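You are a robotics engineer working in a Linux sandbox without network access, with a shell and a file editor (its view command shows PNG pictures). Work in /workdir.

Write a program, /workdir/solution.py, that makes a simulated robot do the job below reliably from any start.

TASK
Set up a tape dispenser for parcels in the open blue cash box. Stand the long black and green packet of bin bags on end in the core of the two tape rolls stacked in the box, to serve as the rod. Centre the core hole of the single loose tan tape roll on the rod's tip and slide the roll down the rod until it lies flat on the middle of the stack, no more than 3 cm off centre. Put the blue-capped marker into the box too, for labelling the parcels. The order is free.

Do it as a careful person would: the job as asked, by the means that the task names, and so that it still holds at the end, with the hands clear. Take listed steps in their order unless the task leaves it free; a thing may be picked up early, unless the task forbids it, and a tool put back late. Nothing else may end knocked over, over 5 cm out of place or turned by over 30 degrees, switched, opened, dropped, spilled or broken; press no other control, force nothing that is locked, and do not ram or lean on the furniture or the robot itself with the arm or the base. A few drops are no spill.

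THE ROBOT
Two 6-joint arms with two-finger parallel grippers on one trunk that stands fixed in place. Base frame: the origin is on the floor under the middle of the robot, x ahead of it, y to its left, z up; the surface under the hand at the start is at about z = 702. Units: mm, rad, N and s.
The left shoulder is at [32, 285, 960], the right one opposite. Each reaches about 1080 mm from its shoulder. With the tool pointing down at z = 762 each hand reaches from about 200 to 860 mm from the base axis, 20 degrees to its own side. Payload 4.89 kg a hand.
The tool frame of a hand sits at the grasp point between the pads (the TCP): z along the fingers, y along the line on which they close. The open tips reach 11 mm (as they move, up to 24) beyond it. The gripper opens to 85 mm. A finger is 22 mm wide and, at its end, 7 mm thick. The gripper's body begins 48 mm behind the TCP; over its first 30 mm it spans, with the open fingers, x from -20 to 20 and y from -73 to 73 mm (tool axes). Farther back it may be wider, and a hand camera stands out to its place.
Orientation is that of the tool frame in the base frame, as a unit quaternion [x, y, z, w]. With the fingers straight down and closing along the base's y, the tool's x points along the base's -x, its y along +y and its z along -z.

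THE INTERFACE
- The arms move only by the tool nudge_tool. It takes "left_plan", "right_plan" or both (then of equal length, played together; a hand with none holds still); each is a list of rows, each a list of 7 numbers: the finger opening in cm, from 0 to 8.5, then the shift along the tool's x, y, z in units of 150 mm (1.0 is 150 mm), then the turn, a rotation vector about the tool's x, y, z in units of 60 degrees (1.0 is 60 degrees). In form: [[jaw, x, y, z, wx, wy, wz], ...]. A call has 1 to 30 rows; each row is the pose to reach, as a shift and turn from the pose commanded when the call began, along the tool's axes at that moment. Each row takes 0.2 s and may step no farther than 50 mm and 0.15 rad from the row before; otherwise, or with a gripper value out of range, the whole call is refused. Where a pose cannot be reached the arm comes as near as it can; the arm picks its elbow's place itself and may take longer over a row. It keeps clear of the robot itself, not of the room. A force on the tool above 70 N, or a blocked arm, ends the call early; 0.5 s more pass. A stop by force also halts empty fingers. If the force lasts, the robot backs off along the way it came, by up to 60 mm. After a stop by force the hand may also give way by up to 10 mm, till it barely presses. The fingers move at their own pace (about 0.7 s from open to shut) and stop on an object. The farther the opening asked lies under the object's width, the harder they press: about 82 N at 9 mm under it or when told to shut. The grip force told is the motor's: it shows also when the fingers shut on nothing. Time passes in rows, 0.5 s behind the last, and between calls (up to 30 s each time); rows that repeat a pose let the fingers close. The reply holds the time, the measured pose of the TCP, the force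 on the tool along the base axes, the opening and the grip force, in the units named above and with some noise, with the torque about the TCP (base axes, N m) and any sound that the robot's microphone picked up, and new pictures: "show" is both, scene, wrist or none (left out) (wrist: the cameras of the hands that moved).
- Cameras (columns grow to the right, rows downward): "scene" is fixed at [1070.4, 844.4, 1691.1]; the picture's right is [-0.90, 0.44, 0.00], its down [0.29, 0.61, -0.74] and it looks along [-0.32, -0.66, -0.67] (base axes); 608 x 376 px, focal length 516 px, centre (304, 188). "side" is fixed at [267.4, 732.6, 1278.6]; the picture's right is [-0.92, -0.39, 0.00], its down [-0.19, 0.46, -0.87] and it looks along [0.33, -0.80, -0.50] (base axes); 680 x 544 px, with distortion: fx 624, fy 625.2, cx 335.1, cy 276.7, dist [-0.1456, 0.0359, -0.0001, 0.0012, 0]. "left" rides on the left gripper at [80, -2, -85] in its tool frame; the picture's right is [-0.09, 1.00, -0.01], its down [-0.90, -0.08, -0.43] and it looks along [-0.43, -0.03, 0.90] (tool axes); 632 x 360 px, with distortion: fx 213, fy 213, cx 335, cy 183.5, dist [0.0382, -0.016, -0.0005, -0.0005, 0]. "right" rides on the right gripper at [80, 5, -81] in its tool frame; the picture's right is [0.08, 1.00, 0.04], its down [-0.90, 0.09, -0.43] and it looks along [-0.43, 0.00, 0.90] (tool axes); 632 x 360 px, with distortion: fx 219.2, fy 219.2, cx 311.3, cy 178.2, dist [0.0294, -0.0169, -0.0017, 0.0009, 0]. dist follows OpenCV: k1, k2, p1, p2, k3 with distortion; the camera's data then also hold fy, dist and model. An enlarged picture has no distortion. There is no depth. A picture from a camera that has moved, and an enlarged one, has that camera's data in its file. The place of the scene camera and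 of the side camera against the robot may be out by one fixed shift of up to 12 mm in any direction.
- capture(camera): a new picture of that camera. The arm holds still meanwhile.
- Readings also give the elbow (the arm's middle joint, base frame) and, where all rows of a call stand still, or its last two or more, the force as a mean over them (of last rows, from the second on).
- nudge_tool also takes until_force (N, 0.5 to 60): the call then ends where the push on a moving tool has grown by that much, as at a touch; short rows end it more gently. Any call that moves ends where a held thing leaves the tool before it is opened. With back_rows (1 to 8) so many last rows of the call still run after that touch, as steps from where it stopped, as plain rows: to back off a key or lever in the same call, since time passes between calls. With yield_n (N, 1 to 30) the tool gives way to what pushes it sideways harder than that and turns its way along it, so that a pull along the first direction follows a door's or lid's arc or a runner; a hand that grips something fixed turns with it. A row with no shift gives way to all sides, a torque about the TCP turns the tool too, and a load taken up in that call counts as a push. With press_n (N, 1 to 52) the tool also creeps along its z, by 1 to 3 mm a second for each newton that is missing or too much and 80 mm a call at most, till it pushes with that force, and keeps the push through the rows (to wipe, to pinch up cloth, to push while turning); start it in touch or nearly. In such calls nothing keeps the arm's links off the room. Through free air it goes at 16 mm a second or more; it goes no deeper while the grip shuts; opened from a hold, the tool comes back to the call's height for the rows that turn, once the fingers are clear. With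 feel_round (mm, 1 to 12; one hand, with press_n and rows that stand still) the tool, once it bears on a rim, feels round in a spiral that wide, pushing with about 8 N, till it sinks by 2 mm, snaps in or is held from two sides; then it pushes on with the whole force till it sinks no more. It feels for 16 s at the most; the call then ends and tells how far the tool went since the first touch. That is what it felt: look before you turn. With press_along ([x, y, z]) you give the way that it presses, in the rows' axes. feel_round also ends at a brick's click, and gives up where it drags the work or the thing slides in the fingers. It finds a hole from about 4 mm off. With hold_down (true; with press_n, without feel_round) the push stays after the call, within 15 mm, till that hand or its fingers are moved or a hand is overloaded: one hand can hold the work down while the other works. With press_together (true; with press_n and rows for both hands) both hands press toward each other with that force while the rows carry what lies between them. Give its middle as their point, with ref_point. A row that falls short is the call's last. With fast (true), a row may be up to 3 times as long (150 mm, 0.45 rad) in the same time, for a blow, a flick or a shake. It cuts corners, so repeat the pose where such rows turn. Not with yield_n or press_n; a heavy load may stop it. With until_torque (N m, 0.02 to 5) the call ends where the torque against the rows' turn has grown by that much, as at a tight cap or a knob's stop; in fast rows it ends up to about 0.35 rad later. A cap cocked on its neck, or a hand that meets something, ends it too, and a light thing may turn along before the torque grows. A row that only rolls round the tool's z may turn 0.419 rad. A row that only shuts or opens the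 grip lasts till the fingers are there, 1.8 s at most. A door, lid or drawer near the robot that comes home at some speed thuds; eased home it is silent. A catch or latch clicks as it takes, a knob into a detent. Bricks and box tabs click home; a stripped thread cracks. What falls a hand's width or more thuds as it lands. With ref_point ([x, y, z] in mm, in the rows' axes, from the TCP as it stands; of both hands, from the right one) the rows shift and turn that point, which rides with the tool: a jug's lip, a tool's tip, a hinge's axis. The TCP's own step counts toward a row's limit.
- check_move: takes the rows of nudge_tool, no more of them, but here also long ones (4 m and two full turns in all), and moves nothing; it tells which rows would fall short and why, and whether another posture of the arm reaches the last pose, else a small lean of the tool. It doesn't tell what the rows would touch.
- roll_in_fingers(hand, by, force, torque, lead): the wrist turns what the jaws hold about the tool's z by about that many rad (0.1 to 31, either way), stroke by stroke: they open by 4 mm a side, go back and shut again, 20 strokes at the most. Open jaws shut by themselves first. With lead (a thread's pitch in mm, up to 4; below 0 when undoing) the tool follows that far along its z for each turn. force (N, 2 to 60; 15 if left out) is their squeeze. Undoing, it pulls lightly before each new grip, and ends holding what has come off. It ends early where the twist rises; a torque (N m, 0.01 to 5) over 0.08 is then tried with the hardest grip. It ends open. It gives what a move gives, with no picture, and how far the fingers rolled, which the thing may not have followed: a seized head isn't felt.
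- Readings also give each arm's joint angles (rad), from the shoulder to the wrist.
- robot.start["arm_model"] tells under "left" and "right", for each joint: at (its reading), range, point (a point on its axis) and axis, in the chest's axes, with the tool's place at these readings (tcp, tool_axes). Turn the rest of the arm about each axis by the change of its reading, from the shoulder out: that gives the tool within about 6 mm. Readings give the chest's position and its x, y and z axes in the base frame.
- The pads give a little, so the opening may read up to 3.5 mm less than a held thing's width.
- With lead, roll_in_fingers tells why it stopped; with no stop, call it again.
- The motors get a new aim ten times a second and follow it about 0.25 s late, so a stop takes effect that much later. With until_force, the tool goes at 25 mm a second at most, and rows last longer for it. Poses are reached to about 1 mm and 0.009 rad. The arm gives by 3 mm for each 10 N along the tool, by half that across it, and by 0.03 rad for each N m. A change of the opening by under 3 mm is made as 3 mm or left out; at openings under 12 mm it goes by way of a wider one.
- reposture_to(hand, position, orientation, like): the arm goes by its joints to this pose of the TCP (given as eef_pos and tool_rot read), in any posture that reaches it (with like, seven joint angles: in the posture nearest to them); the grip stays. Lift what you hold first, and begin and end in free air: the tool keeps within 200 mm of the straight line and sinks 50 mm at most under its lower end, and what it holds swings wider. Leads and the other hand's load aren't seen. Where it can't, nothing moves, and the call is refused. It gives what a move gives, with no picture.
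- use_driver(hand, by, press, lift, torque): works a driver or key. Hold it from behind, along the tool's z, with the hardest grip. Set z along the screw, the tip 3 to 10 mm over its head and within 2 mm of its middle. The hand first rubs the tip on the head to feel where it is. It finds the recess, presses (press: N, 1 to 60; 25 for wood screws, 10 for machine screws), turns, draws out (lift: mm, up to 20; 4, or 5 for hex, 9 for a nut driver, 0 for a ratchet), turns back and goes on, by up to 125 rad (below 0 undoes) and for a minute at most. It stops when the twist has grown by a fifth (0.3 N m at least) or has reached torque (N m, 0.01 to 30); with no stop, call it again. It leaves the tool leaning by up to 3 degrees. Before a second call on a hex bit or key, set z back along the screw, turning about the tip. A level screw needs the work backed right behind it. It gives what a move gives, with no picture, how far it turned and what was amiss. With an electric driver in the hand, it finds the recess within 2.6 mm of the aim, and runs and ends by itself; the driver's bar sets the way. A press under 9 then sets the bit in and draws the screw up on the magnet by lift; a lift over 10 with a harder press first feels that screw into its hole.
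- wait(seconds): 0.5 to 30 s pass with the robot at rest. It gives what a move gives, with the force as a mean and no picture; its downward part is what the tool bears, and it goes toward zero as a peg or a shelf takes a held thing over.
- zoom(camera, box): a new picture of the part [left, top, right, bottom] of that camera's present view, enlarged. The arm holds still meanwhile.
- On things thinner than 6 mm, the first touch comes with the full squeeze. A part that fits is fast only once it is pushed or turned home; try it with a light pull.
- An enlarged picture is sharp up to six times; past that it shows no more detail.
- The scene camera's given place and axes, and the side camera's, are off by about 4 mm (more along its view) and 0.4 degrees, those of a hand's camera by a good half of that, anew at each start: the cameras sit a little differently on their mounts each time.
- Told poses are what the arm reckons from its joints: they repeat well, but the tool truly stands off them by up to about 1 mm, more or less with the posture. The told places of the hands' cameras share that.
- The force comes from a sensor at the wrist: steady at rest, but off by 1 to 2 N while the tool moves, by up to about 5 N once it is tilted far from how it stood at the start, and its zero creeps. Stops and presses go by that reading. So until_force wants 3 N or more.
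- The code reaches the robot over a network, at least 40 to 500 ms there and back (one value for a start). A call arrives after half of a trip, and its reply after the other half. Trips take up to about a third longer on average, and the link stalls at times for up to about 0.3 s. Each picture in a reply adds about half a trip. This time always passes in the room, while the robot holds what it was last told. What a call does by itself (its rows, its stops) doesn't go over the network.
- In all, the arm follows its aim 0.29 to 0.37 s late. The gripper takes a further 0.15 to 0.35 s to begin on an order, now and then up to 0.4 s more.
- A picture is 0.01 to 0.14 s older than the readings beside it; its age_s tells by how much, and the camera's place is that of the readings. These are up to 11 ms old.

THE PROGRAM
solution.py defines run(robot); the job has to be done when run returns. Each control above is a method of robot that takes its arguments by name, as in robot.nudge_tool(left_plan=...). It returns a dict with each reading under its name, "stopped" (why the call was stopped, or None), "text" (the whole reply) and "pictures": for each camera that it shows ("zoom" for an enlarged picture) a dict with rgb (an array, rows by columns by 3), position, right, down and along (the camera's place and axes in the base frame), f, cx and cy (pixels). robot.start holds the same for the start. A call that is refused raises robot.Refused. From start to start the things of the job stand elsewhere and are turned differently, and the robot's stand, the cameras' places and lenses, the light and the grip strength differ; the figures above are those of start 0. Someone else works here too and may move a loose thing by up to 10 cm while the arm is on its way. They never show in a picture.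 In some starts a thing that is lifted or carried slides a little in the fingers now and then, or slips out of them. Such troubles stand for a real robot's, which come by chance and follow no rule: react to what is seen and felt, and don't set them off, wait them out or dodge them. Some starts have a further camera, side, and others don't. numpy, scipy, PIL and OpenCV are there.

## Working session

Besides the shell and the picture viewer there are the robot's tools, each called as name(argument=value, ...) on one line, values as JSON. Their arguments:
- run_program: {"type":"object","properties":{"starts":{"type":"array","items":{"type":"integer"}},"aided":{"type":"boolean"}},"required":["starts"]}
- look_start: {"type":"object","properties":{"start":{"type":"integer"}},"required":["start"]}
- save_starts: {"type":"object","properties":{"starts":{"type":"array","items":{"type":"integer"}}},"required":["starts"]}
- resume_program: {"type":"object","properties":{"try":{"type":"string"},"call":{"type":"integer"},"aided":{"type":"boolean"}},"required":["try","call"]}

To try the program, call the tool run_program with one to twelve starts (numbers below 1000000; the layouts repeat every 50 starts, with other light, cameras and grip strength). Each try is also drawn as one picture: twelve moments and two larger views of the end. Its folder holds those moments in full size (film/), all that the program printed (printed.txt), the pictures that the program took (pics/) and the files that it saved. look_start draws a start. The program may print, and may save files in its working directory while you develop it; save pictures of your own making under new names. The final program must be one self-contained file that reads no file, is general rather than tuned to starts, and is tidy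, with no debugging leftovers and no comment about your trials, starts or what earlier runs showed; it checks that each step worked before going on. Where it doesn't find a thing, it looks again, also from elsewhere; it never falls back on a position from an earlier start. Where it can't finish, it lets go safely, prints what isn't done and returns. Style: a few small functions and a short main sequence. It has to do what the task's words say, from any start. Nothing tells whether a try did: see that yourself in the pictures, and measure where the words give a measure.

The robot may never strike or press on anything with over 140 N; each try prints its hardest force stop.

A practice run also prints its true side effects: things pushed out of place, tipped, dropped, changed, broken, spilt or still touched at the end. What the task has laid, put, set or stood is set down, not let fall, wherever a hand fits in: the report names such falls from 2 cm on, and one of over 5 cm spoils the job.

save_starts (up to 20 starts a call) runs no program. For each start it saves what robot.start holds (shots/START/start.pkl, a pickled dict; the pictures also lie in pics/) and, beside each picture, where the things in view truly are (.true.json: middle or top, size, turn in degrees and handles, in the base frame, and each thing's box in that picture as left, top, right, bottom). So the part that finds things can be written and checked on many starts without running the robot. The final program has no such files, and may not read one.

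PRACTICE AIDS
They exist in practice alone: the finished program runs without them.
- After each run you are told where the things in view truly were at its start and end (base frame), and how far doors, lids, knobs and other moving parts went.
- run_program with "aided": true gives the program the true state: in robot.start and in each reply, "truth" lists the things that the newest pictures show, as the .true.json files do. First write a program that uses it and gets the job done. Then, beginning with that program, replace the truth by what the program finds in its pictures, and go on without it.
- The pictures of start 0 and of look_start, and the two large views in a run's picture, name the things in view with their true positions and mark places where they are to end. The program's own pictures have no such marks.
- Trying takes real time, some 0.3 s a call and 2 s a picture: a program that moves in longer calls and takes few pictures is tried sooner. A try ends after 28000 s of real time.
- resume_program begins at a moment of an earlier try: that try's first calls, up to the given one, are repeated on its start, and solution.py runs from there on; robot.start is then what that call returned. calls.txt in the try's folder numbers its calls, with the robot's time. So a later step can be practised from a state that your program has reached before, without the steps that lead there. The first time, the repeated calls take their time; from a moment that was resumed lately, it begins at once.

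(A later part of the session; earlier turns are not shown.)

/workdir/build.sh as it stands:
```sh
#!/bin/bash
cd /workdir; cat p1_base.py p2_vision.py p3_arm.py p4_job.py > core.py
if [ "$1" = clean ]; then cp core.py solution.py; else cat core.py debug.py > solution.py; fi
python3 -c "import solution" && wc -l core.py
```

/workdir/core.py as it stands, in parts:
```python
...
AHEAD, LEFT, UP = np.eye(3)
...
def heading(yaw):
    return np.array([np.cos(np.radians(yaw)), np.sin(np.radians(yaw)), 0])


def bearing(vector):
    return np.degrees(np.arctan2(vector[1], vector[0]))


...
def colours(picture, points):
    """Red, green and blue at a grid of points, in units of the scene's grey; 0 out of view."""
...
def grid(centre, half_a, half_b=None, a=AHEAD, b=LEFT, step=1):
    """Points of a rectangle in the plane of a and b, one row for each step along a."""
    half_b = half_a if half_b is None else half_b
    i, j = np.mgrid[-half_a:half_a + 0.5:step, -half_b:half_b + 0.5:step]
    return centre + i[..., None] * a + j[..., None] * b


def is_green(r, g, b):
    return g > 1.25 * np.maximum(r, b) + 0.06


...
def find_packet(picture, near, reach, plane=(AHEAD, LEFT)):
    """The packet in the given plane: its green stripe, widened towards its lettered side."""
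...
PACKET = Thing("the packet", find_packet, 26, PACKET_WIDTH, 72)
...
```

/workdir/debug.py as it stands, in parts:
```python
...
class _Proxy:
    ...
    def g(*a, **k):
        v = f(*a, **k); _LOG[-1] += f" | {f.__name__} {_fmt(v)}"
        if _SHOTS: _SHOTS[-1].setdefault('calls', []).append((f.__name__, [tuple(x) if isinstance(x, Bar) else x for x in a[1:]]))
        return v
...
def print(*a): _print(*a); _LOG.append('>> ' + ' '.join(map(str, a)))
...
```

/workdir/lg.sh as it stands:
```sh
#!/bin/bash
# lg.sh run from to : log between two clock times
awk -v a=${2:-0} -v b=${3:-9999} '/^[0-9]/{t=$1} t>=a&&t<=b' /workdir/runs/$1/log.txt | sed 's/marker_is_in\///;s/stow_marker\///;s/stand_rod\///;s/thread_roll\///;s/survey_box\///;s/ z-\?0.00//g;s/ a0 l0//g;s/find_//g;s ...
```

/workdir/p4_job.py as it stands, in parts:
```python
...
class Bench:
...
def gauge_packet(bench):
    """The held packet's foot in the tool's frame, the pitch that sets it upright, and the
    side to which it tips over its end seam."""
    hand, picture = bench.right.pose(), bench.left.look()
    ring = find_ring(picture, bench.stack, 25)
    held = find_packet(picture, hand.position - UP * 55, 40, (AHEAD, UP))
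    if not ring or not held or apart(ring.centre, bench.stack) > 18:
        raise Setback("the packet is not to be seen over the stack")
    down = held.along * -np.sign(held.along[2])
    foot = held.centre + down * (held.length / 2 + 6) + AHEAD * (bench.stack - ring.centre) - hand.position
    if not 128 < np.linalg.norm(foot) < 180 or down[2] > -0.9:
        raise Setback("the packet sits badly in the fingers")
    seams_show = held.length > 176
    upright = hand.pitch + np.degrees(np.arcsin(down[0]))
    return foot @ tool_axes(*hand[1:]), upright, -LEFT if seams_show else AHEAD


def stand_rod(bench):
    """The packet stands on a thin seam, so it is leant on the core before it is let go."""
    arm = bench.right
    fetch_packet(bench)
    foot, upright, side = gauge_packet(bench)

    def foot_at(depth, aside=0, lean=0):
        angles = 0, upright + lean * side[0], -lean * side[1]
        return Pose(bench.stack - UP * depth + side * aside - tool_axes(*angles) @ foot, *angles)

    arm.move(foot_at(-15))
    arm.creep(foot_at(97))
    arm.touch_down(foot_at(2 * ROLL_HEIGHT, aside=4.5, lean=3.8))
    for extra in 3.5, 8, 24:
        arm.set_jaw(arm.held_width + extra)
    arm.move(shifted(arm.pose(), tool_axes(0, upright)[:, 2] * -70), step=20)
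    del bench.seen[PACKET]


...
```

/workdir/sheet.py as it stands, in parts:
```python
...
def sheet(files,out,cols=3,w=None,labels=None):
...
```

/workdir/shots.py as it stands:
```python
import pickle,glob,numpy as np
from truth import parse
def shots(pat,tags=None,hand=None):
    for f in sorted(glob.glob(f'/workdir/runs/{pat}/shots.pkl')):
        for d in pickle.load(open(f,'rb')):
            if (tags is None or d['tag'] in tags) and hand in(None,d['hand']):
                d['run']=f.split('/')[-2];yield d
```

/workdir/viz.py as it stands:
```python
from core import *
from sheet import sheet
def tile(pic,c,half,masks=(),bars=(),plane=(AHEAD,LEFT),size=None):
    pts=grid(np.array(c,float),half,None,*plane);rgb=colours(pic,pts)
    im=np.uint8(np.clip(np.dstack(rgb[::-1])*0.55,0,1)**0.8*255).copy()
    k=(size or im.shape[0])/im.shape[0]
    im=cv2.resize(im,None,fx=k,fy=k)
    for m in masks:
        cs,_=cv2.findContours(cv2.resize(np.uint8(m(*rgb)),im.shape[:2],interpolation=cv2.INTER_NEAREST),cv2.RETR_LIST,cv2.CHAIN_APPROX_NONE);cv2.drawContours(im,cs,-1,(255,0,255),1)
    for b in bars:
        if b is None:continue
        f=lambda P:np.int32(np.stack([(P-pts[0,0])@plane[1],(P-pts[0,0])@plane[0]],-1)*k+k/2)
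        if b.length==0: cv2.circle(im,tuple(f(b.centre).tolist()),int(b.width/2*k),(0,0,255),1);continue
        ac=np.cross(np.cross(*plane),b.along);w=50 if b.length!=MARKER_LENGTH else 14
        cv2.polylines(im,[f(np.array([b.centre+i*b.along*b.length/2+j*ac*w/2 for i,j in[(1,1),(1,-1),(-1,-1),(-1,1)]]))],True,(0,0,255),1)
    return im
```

View /workdir/runs/018_start23/seq.png

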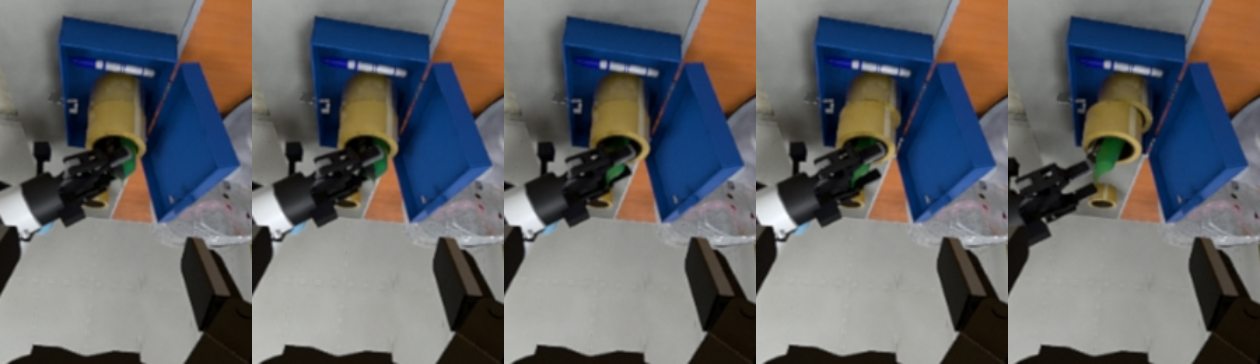

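```bash
cd /workdir && ./build.sh >/dev/null; cat > ev6.py <<'EOF'
from viz import *
from shots import shots
ims=[];lab=[]
for d in shots('01[3457]*'):
    if 'gauge' in d['tag'] or ('stand_rod' in d['tag'] and d['hand']=='left'):
        a=[a for n,a in d.get('calls',[]) if n=='find_packet']
        if not a: continue
        a=a[0];b=find_packet(d['pic'],*a)
        if not b or abs(b.along[2])<0.9: continue
        dn=b.along*-np.sign(b.along[2]);fw=np.cross(dn,LEFT);fw*=np.sign(fw[0])
        pts=grid(b.centre+dn*70,30,40,dn,fw,0.5);rgb=colours(d['pic'],pts);g=is_green(*rgb)
        rows=np.where(g.sum(1)>1)[0]
        if not len(rows): continue
        apex=np.argwhere(g[rows[-1]-5:rows[-1]+1])[:,1].mean()/2-40
        t=[t for t in d['truth'] if t['name']=='roll of bin bags'][0]
        tl=np.cos(np.radians(t['tilt']))*np.cos(np.radians(t['yaw']))
        print(d['run'],'w%.0f l%.0f apex %.1f'%(b.width,b.length,apex),'lean est %.1f true %.1f'%(np.degrees(np.arcsin(-dn[0])),abs(np.degrees(np.arcsin(tl)))))
        im=np.uint8(np.clip(np.dstack(rgb[::-1])*0.55,0,1)**0.8*255).copy();im[:,80]=(0,0,255);ims.append(im);lab.append(d['run'][:3]+'/'+d['run'][9:])
sheet(ims[-16:],'my/a.png',8,labels=lab[-16:])
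EOF
python3 ev6.py | awk '{printf "%s;  ", $0} NR%2==0{print ""}' | sed 's/_start/\//g'
```

```text
013/10 w27 l157 apex 6.7 lean est 0.9 true 0.0;  013/11 w27 l158 apex 5.6 lean est 0.5 true 0.0;  
013/12 w49 l167 apex 3.2 lean est -0.1 true 0.0;  013/12 w49 l165 apex 3.0 lean est -0.1 true 0.0;  
013/12 w48 l164 apex 2.8 lean est -0.3 true 0.0;  013/12 w49 l163 apex 2.4 lean est -0.8 true 0.0;  
013/12 w48 l165 apex 3.4 lean est -0.2 true 0.0;  013/12 w49 l166 apex 2.5 lean est -0.5 true 0.0;  
013/12 w49 l164 apex 2.7 lean est -0.7 true 0.0;  013/12 w48 l164 apex 3.4 lean est -0.2 true 0.0;  
013/12 w49 l165 apex 2.3 lean est -0.2 true 0.0;  013/12 w48 l164 apex 2.8 lean est -0.9 true 0.3;  
013/12 w49 l166 apex 2.0 lean est -0.4 true 0.0;  013/12 w49 l166 apex 2.9 lean est 0.4 true 0.0;  
013/12 w49 l166 apex 2.6 lean est -0.0 true 0.0;  013/12 w49 l165 apex 2.3 lean est -0.4 true 0.0;  
013/12 w49 l165 apex 3.1 lean est -0.3 true 0.0;  013/12 w49 l166 apex 2.5 lean est -0.5 true 0.0;  
013/14 w46 l137 apex 5.2 lean est -2.7 true 3.0;  013/3 w46 l185 apex 18.2 lean est -0.1 true 0.1;  
013/4 w33 l161 apex 1.6 lean est -11.3 true 12.0;  014/10 w27 l156 apex 6.4 lean est 0.1 true 0.0;  
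014/12 w49 l166 apex 2.3 lean est -0.1 true 0.0;  014/13 w15 l171 apex -13.8 lean est 0.7 true 0.0;  
014/15 w28 l166 apex 4.6 lean est 0.6 true 0.0;  014/16 w47 l163 apex 2.8 lean est -0.3 true 0.0;  
014/17 w47 l164 apex 1.6 lean est -0.1 true 0.0;  014/18 w47 l161 apex 3.7 lean est 0.9 true 1.0;  
014/19 w26 l157 apex 7.1 lean est -7.3 true 8.0;  014/19 w6 l171 apex -18.8 lean est -2.1 true 2.1;  
014/19 w47 l163 apex 4.2 lean est -4.4 true 4.5;  014/19 w6 l127 apex -35.4 lean est -25.1 true 2.9;  
014/19 w13 l183 apex -19.7 lean est 0.5 true 0.4;  014/19 w25 l157 apex 7.7 lean est -2.5 true 4.0;  
014/19 w43 l191 apex -10.6 lean est -9.2 true 6.0;  014/9 w44 l135 apex -3.4 lean est -1.4 true 0.0;  
014/9 w43 l137 apex -3.0 lean est -1.4 true 0.1;  014/9 w45 l178 apex -6.7 lean est -4.7 true 4.5;  
015/17 w27 l161 apex 4.5 lean est -6.5 true 7.0;  015/18 w5 l174 apex -9.9 lean est -1.6 true 1.7;  
015/19 w46 l159 apex 4.6 lean est -3.0 true 3.0;  015/2 w28 l158 apex 4.3 lean est -11.6 true 12.0;  
015/20 w30 l164 apex 4.3 lean est 0.1 true 0.0;  015/9 w33 l159 apex 1.9 lean est -0.2 true 0.0;  
017/21 w27 l158 apex 5.5 lean est -0.1 true 0.0;  017/22 w47 l159 apex 2.6 lean est -9.0 true 9.0;  
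017/23 w26 l151 apex 5.9 lean est -0.3 true 0.3;  017/24 w28 l159 apex 4.1 lean est -5.0 true 5.0;  
017/25 w46 l160 apex 3.3 lean est 0.1 true 0.0;  017/26 w5 l85 apex 20.8 lean est -6.8 true 1.0;  
017/27 w47 l158 apex 3.7 lean est -1.7 true 2.0;  
```

View /workdir/my/a.png

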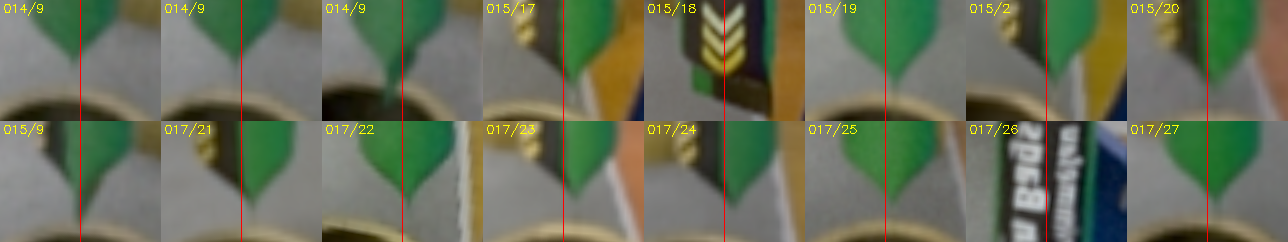

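```bash
cd /workdir && python3 - <<'EOF'
p='/workdir/p4_job.py';s=open(p).read()
s=s.replace('''the pitch that sets it upright, and the
    side to which it tips over its end seam."""''','''the pitch that sets it upright, and the
    way that its green side then faces."""''')
s=s.replace('''    seams_show = held.length > 176
''','''    seams_show = held.length > 169
    green = AHEAD * (39 - bench.seen[PACKET].width) + LEFT * (held.width - 39) * seams_show
''')
s=s.replace("upright, -LEFT if seams_show else AHEAD","upright, heading(bearing(green))")
s=s.replace('''"""The packet stands on a thin seam, so it is leant on the core before it is let go."""''','''"""The packet stands on a thin seam that lies towards its green side. It is leant that way
    against the core before it is let go, where it presses least on the loose rolls."""''')
s=s.replace("def foot_at(depth, aside=0, lean=0)","def foot_at(depth, lean=0)").replace(" + side * aside","")
s=s.replace("aside=4.5, lean=3.8","lean=6")
open(p,'w').write(s)
EOF
./build.sh; W=210 ./lg.sh 017_start26 | grep -v -e look_down -e set_jaw -e rod_stands -e 'tip None'| awk '/^[0-9]/{t=$1} t>60' | sed 's/fetch_packet\///' | head -84
```

```text
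697 core.py
97.4 r pick/take [785,-178,892] y-91 p28 o85.0 g0 F[1,1,0] 
  shot 18  | packet [787.7,-72.6,736.4] a88 l187 w12.9
>> Setback: the packet has been moved
  shot 20  | packet [786.8,-104.4,736.4] a89 l121 w14.3
  shot 21  | packet [786.9,-95.1,736.4] a89 l139 w14.2
127.1 r pick/take [786,-169,892] y-91 p28 o85.0 g0 F[0,1,1] 
  shot 22  | packet [787.7,-75.2,736.4] a89 l180 w13.0
128.8 r pick/take [786,-168,818] y-91 p28 o85.0 g0 F[0,1,2] 
  shot 23  | packet [788.0,-72.1,736.4] a88 l188 w12.6
>> Setback: the packet has been moved
  shot 25  | packet [786.7,-104.3,736.4] a89 l120 w14.2
  shot 26  | packet [786.7,-95.0,736.4] a89 l139 w14.2
159.6 r pick/take [786,-168,893] y-91 p28 r15 o85.0 g0 F[1,2,1] 
  shot 27  | packet [787.6,-85.0,736.4] a89 l162 w11.2
161.4 r pick/take [785,-169,816] y-91 p28 r15 o85.0 g0 F[0,1,1] 
  shot 28  | packet [788.8,-77.5,736.4] a88 l177 w9.9
167.2 r pick/take/creep [786,-168,743] y-91 p28 r15 o72.5 g0 F[0,1,1] 
  shot 29  | packet [791.2,-88.9,736.4] a88 l155 w7.6
>> Setback: the load slipped out of the fingers
  shot 31  | packet [843.5,-80.9,736.4] a89 l181 w42.3
  shot 32  | packet [842.9,-82.4,736.4] a89 l176 w40.3
201.9 r pick/take [842,-137,893] y-91 p28 o85.0 g0 F[0,0,1] 
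  shot 33  | packet [842.8,-82.3,736.4] a89 l183 w39.6
203.7 r pick/take [842,-137,817] y-91 p28 o85.0 g0 F[1,0,1] 
  shot 34  | packet [842.3,-80.7,736.4] a88 l190 w39.8
209.6 r pick/take/creep [841,-137,742] y-91 p28 o72.5 g0 F[0,0,1] 
  shot 35  | packet [841.5,-82.1,736.4] a88 l189 w40.9
216.6 r stand_by [633,-247,830] y-91 p28 o51.9 g73 F[0,1,-3] 
221.6 r stand_by [634,-246,831] y-0 p28 o51.9 g73 F[-1,-1,-3] 
225.4 r fetch_packet [663,-156,969] y0 p-35 o51.9 g73 F[-2,1,-4] 
228.2 r fetch_packet [668,74,1008] y0 p-62 o51.9 g73 F[-3,1,-3] 
  shot 36 [('roll of b',[680,74,946],169,89),('spare rol',[630,98,799],67,0),('marker pe',[651,155,719],-114,90),('roll of p',[630,98,741],67,0)] | ring [628.1,102.6,829.4] w77.0 | packet [671.5,74.2,993.6] a18
>> Setback: the packet is not to be seen over the stack
229.4 r free_hands/put_back [668,74,1008] y-0 p-62 o51.9 g73 F[-4,1,-4] 
232.2 r free_hands/put_back [662,-156,969] y-0 p-35 o51.9 g73 F[-2,1,-4] 
236.0 r free_hands/put_back [634,-246,830] y-0 p28 o51.9 g73 F[-1,-1,-3] 
241.0 r free_hands/put_back [633,-248,830] y-90 p28 o51.9 g72 F[-2,-1,-2] 
243.8 r free_hands/put_back [842,-139,830] y-92 p28 o51.9 g73 F[-3,0,-4] 
246.9 r free_hands/put_back [843,-139,807] y-92 p28 o51.9 g72 F[-1,0,-4] TOUCH
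  shot 37 [('roll of b',[845,-81,787],-90,112),('spare rol',[745,-7,799],117,0),('marker pe',[718,44,719],-64,90),('roll of p',[745,-7,741],117,0)] | ring [741.9,-7.9,829.4] w78.1 | box [731.9,-16.3,764.4] a24 
  shot 38  | ring [746.4,-9.3,829.4] w78.0 | box [737.4,-18.1,764.4] a24 l160 w242.6 | box [737.4,-18.1,764.4] a24 l160 w242.6 | tip [802.4,-38.3,896.4]
280.3 r roll_is_on/stand_by [706,-329,995] y0 p0 o66.7 g0 F[-1,1,0] 
  shot 39  | ring None
  shot 40  | ring [746.3,-9.3,829.4] w78.1 | box [737.2,-18.1,764.4] a24 l160 w242.6 | box [737.2,-18.1,764.4] a24 l160 w242.6 | tip [802.8,-40.3,896.4]
  shot 41  | ring [683.9,-528.5,768.4] w78.0
312.0 r pick/take [642,-528,917] y-90 p-0 o85.0 g0 F[-1,0,0] 
  shot 42  | ring [684.4,-531.0,768.4] w79.7
313.9 r pick/take [641,-529,841] y-90 p-0 o85.0 g0 F[0,0,1] 
  shot 43  | ring [684.6,-531.4,768.4] w80.4
320.1 r pick/take/creep [642,-529,766] y-90 p0 o40.2 g0 F[0,0,0] 
  shot 44 [('spare rol',[720,-614,738],-80,0)] | ring None
>> Setback: the fingers missed
332.3 r roll_is_on/stand_by [707,-329,995] y-0 p0 o40.6 g0 F[-1,0,0] 
  shot 45  | ring None
  shot 46  | ring [746.1,-9.3,829.4] w78.2 | box [737.0,-18.2,764.4] a24 l160 w242.6 | box [737.0,-18.2,764.4] a24 l160 w242.6 | tip [802.6,-39.8,896.4]
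  shot 47  | ring [722.4,-611.7,768.4] w78.3
  shot 48  | ring [722.0,-611.2,768.4] w78.2
366.1 r pick/take [679,-610,917] y-90 p0 o85.0 g0 F[0,0,0] 
  shot 49  | ring [722.8,-613.9,768.4] w79.6
368.0 r pick/take [680,-611,842] y-90 p-0 o85.0 g0 F[-2,1,0] 
  shot 50  | ring [723.0,-614.0,768.4] w80.5
374.1 r pick/take/creep [679,-612,766] y-90 p0 o40.2 g0 F[0,1,0] 
  shot 51  | ring [723.3,-615.1,768.4] w81.8
381.9 r thread_roll [694,-234,826] y-90 p0 o14.0 g56 F[-1,0,-1] 
387.1 r thread_roll [760,-39,977] y-90 p-0 o14.0 g56 F[-1,0,0] 
389.6 r creep [760,-40,938] y-90 p-0 o14.0 g55 F[0,0,-1] 
390.8 r creep [752,-40,929] y-90 p0 o14.0 g56 F[0,0,-1] 
392.7 r creep [752,-40,902] y-90 p0 o14.0 g56 F[-1,1,0] 
394.1 r touch_down/creep [740,-30,902] y-90 p0 o14.0 g56 F[0,0,-1] 
397.7 r touch_down [740,-30,886] y-90 p0 o14.0 g56 F[0,0,0] TOUCH
401.3 r thread_roll [740,-30,966] y-90 p-0 o20.7 g0 F[0,0,0] 
407.5 r roll_is_on/stand_by [707,-329,997] y0 p0 o20.7 g0 F[-1,0,0] 
  shot 52 [('roll of b',[846,-82,787],-91,112),('spare rol',[754,-91,761],17,90),('spare rol',[740,-4,799],114,0),('roll of p',[745,-7,741],116,0)] | ring None
  shot 53  | ring [741.6,-6.3,829.4] w78.2 | box None
  shot 54  | ring [736.9,-2.8,829.4] w78.1 | box None
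  shot 55  | ring None
  shot 56  | ring [737.1,-5.8,829.4] w78.0 | box None
  shot 57  | ring None
  shot 58  | ring None
  shot 59  | ring [735.2,-5.9,829.4] w77.8 | box None
  shot 60  | ring None
  shot 61  | ring None
  shot 62  | ring [742.4,-5.9,829.4] w78.2 | box None
>> Giving up: the stack is nowhere to be seen
```

View /workdir/runs/017_start26/film.png

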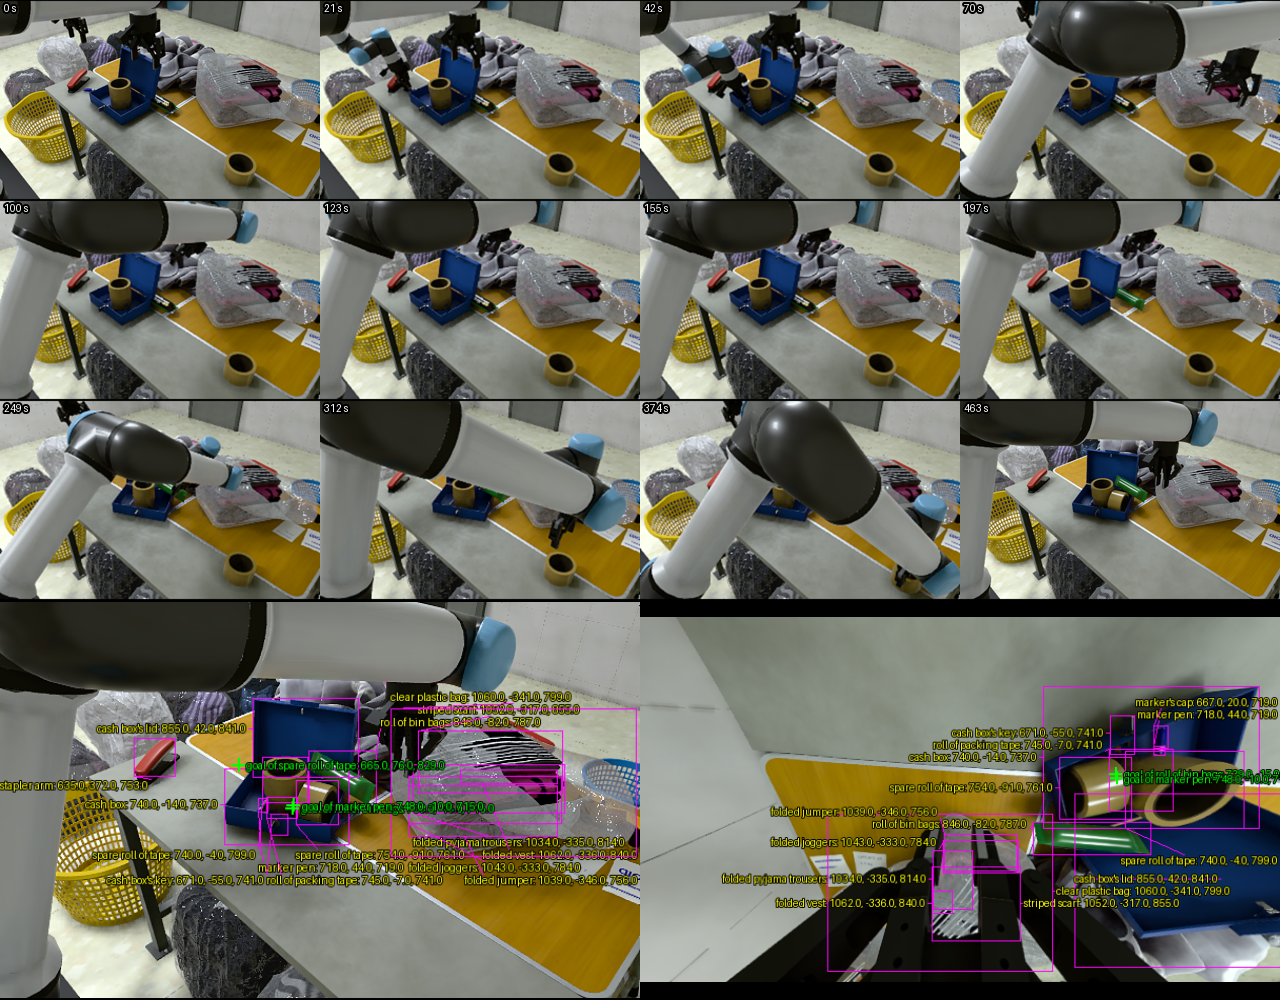

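```bash
cd /workdir; W=190 ./lg.sh 017_start5 | grep -v -e look_down -e set_jaw -e rod_stands | awk '/^[0-9]/{t=$1} t>250' | sed 's/fetch_packet\///;s/ | box.*//' | head -56
```

```text
265.6 r pick/take [705,-472,878] y-75 p28 o85.3 g0 F[0,1,0] 
  shot 39  | packet [696.9,-428.7,720.9] a105 l190 w15.2
268.1 r pick/take [705,-472,802] y-75 p28 o85.3 g0 F[0,0,0] 
  shot 40 [('roll of b',[670,-361,720],104,2)] | packet [673.9,-360.2,720.9] a104 l192 w13.2
>> Setback: the packet has been moved
  shot 41  | ring [652.5,15.6,813.9] w79.1
  shot 42  | packet [669.6,-356.5,720.9] a104 l191 w16.7
297.9 r pick/take [681,-403,877] y-76 p28 o85.3 g0 F[0,0,0] 
  shot 43  | packet [674.8,-360.7,720.9] a104 l192 w15.6
300.3 r pick/take [681,-402,802] y-76 p28 o85.3 g0 F[0,1,0] 
  shot 44  | packet [674.1,-360.6,720.9] a104 l192 w14.3
306.9 r pick/take/creep [682,-404,727] y-76 p28 o72.4 g0 F[0,1,0] 
  shot 45  | packet [672.8,-361.0,720.9] a104 l193 w12.6
314.3 r stand_by [612,-304,815] y-76 p28 o50.0 g67 F[1,0,-3] 
319.0 r stand_by [613,-304,815] y-0 p28 o50.0 g66 F[0,-1,-2] 
323.0 r fetch_packet [643,-215,954] y0 p-35 o50.0 g67 F[0,1,-2] 
325.3 r fetch_packet [645,-62,980] y-0 p-53 o41.3 g0 F[0,0,0] stopped in row 7 (right hand): the held thing left the tool; the commanded pose is now the
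>> Setback: the load slipped out of the fingers
  shot 46 [('roll of b',[631,-183,720],162,2)] | ring [652.4,15.8,813.9] w79.1
  shot 47  | packet [631.1,-179.9,720.9] a161 l186 w27.5
  shot 48  | packet [630.5,-178.0,720.9] a162 l189 w14.3
351.6 r pick/take [677,-194,877] y-18 p28 r15 o85.3 g0 F[1,0,0] 
  shot 49  | packet [632.5,-180.3,720.9] a162 l190 w15.6
354.0 r pick/take [676,-193,802] y-18 p28 r15 o85.3 g0 F[1,0,0] 
  shot 50  | packet [632.0,-181.2,720.9] a162 l191 w15.7
360.6 r pick/take/creep [676,-193,726] y-18 p28 r15 o72.1 g0 F[1,0,0] 
  shot 51  | packet [632.4,-181.7,720.9] a162 l193 w16.2
>> Setback: the load slipped out of the fingers
  shot 52 [('roll of b',[649,-138,719],170,101),('marker pe',[656,82,704],-98,90)] | ring [652.3,15.8,813.9] w79.2
  shot 53  | packet [641.2,-131.5,720.9] a170 l180 w53.2
  shot 54  | packet [644.9,-133.5,720.9] a171 l170 w49.4
398.5 r pick/move_clear/take [606,-126,898] y146 p3 o85.3 g0 F[0,0,0] 
400.7 r pick/move_clear/take [592,-125,881] y171 p0 o85.3 g0 F[0,0,0] 
  shot 55  | packet [647.9,-142.7,720.9] a171 l177 w49.5
402.9 r pick/move_clear/take [591,-125,806] y170 p-0 o85.3 g0 F[0,0,0] 
  shot 56  | packet [645.6,-142.3,720.9] a171 l190 w49.9
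409.7 r pick/move_clear/take/creep [592,-124,731] y170 p-0 o72.4 g0 F[0,0,0] 
  shot 57  | packet [627.8,-139.6,720.9] a171 l182 w52.6
>> Setback: the fingers missed
  shot 58 [('roll of b',[648,-139,719],171,85),('spare rol',[654,18,784],81,0),('marker pe',[660,83,704],-99,90),('roll of p',[653,18,726],81,0)] | ring [654.5,16.7,813.9] w79.1
  shot 59  | packet [644.9,-134.8,720.9] a171 l166 w49.7
451.1 r pick/move_clear/take [609,-129,881] y-9 p-0 r15 o85.3 g0 F[0,0,0] 
  shot 60  | packet [654.4,-137.5,720.9] a171 l181 w50.5
453.4 r pick/move_clear/take [610,-129,806] y-9 p0 r15 o85.3 g0 F[0,1,0] 
  shot 61  | packet [661.9,-137.5,720.9] a172 l192 w50.0
460.2 r pick/move_clear/take/creep [610,-129,731] y-9 p-0 r15 o72.4 g0 F[0,0,0] 
  shot 62  | packet [649.2,-134.8,720.9] a173 l178 w49.3
>> Setback: the fingers missed
  shot 63 [('roll of b',[648,-136,719],171,81),('spare rol',[653,16,784],82,0),('marker pe',[659,80,704],-99,90),('roll of p',[653,16,726],82,0)] | ring [653.9,13.9,813.9] w79.2
  shot 64  | packet [643.3,-133.6,720.9] a171 l171 w48.6
495.6 r pick/move_clear/take [590,-125,880] y-9 p-0 o85.3 g0 F[0,0,0] 
  shot 65  | packet [651.2,-132.6,720.9] a172 l191 w47.2
497.8 r pick/move_clear/take [591,-125,806] y-9 p-0 o85.3 g0 F[0,0,0] 
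  shot 66  | packet [658.4,-133.7,720.9] a172 l203 w46.6
504.4 r pick/move_clear/take/creep [590,-125,732] y-9 p0 o72.4 g0 F[0,0,0] 
  shot 67  | packet [636.5,-134.2,720.9] a172 l156 w46.5
```

View /workdir/runs/017_start5/film.png

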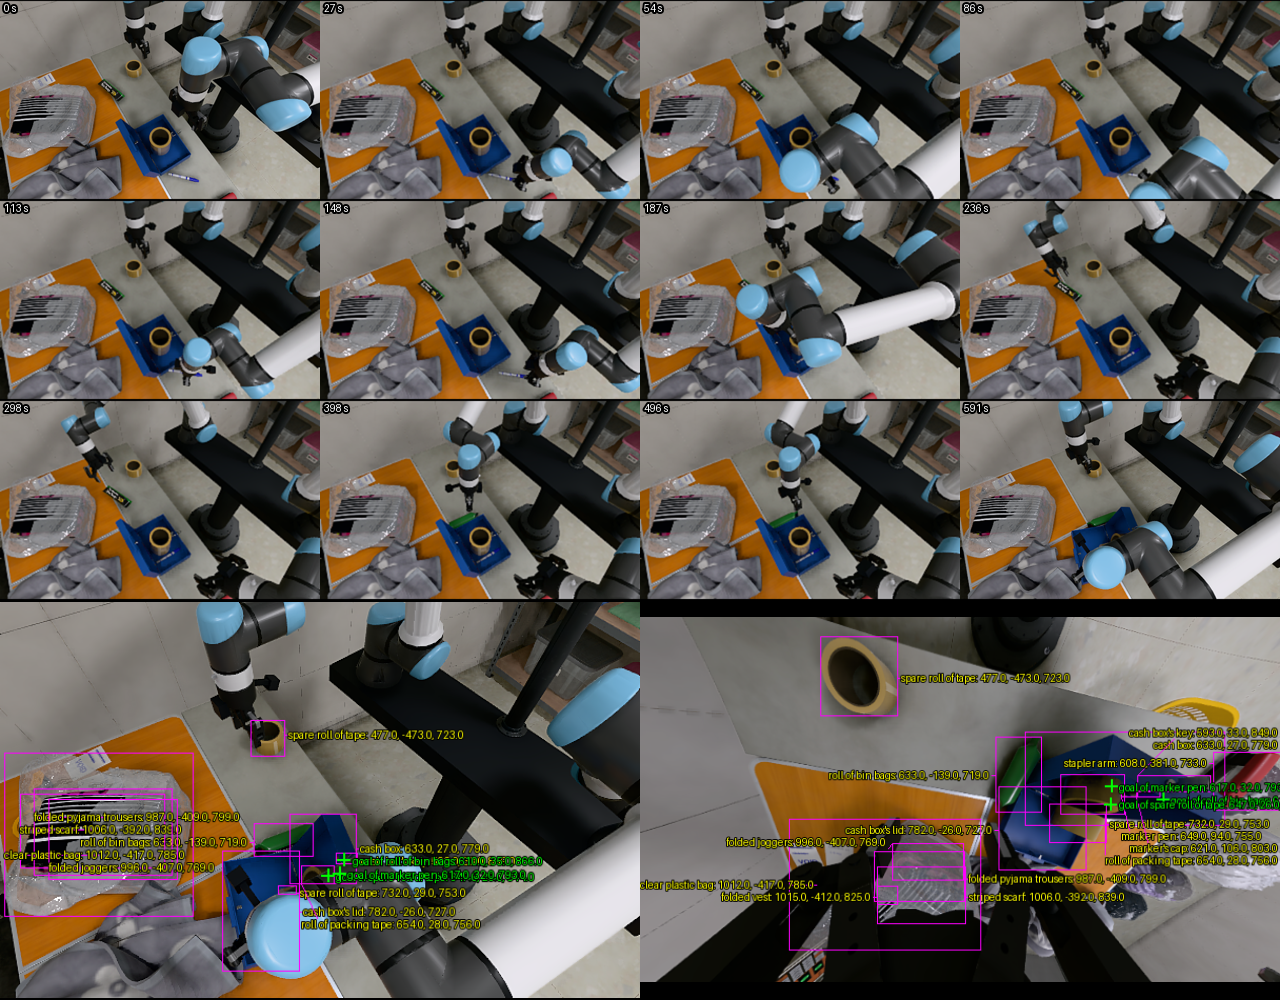

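```bash
cd /workdir && awk '/^[0-9]/{t=$1} t>409' runs/017_start5/log.txt | grep -e grip -e '>>' | sed 's/stand_rod\/fetch_packet\/pick\///' | cut -c1-150 | head -12; awk '/^[0-9]/{t=$1} t>504&&t<545' runs/017_start5/log.txt | sed 's/stand_rod\/fetch_packet\/pick\///' | grep -v check | cut -c1-200 | head -14; awk '/^[0-9]/{t=$1} t>360&&t<372' runs/017_start5/log.txt | sed 's/stand_rod\/fetch_packet\///' | cut -c1-150; grep -h 'fetch_packet/pick/take/grip' runs/01[57]*/log.txt | sed 's/.* o\([0-9.]*\) g\([0-9]*\).*/\1/' | sort -n | tr '\n' ' '
```

```text
416.5 r move_clear/take/grip/set_jaw [592, -124, 731] y171 p0 r-0 o56.4 g68 F[0, 1, 0] 
418.3 r move_clear/take/grip/set_jaw [592, -124, 731] y170 p-0 r-0 o72.9 g0 F[0, 0, 1] 
>> Setback: the fingers missed
467.1 r move_clear/take/grip/set_jaw [610, -129, 734] y-9 p-0 r13 o58.9 g68 F[1, 3, 8] 
469.5 r move_clear/take/grip/set_jaw [610, -129, 735] y-9 p-0 r11 o72.9 g0 F[0, 0, 0] 
>> Setback: the fingers missed
511.2 r move_clear/take/grip/set_jaw [590, -125, 732] y-9 p0 r0 o55.1 g68 F[-2, -1, 2] 
>> Setback: something is in the way
>> Giving up: the stack is nowhere to be seen
>> Not done: the packet does not stand in the stack, and the roll is not on it.
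504.4 r move_clear/take/creep [590, -125, 732] y-9 p0 r-0 o72.4 g0 F[0, 0, 0] 
  shot 67  | find_packet [636.5, -134.2, 720.9] a172 z0.00 l156 w46.5
511.2 r move_clear/take/grip/set_jaw [590, -125, 732] y-9 p0 r0 o55.1 g68 F[-2, -1, 2] 
514.0 r move_clear [589, -125, 811] y-9 p2 r-4 o55.9 g68 F[0, 0, -15] 
515.8 r move_clear [544, -201, 810] y-9 p0 r0 o56.4 g68 F[0, 0, -16] 
518.5 r move_clear/touch_down/creep [548, -199, 784] y-9 p-2 r1 o55.6 g67 F[1, 2, -4] TOUCH
>> Setback: something is in the way
519.8 r free_hands/put_back [547, -199, 784] y-9 p-2 r1 o55.6 g68 F[1, 3, -3] 
521.2 r free_hands/put_back [543, -203, 806] y-9 p2 r-2 o55.6 g68 F[0, 0, -15] 
523.0 r free_hands/put_back [589, -125, 818] y-9 p2 r-4 o56.4 g67 F[0, 0, -16] 
526.9 r free_hands/put_back [591, -122, 789] y-9 p-0 r1 o55.1 g68 F[2, 2, -2] TOUCH
528.8 r free_hands/put_back/set_jaw [591, -123, 789] y-9 p-0 r2 o70.5 g0 F[1, 0, 2] 
532.0 r free_hands/rise [591, -122, 979] y-9 p-0 r2 o70.5 g0 F[0, 0, 0] 
534.6 r rod_stands/stand_by [613, -306, 980] y-0 p0 r-0 o70.5 g0 F[0, 0, 0] 
360.6 r pick/take/creep [676, -193, 726] y-18 p28 r15 o72.1 g0 F[1, 0, 0] 
  shot 51  | find_packet [632.4, -181.7, 720.9] a162 z0.00 l193 w16.2
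364.1 r pick/take/grip/set_jaw [676, -193, 727] y-18 p28 r15 o49.7 g67 F[0, 0, 0] 
366.4 r stand_by/rise [677, -194, 815] y-18 p28 r15 o38.9 g0 F[0, 0, 0] stopped in row 5 (right hand): the held thing left the tool; the commanded pos
>> Setback: the load slipped out of the fingers
369.2 r free_hands/rise [677, -194, 980] y-18 p28 r15 o41.6 g0 F[0, 0, -1] 
44.1 46.4 46.8 47.1 47.2 47.5 47.5 47.6 47.6 47.6 47.6 47.6 48.0 48.1 48.3 48.3 48.3 48.4 48.4 48.8 48.8 49.7 50.0 50.0 50.4 50.4 50.4 50.8 51.9 53.2 53.2 
```

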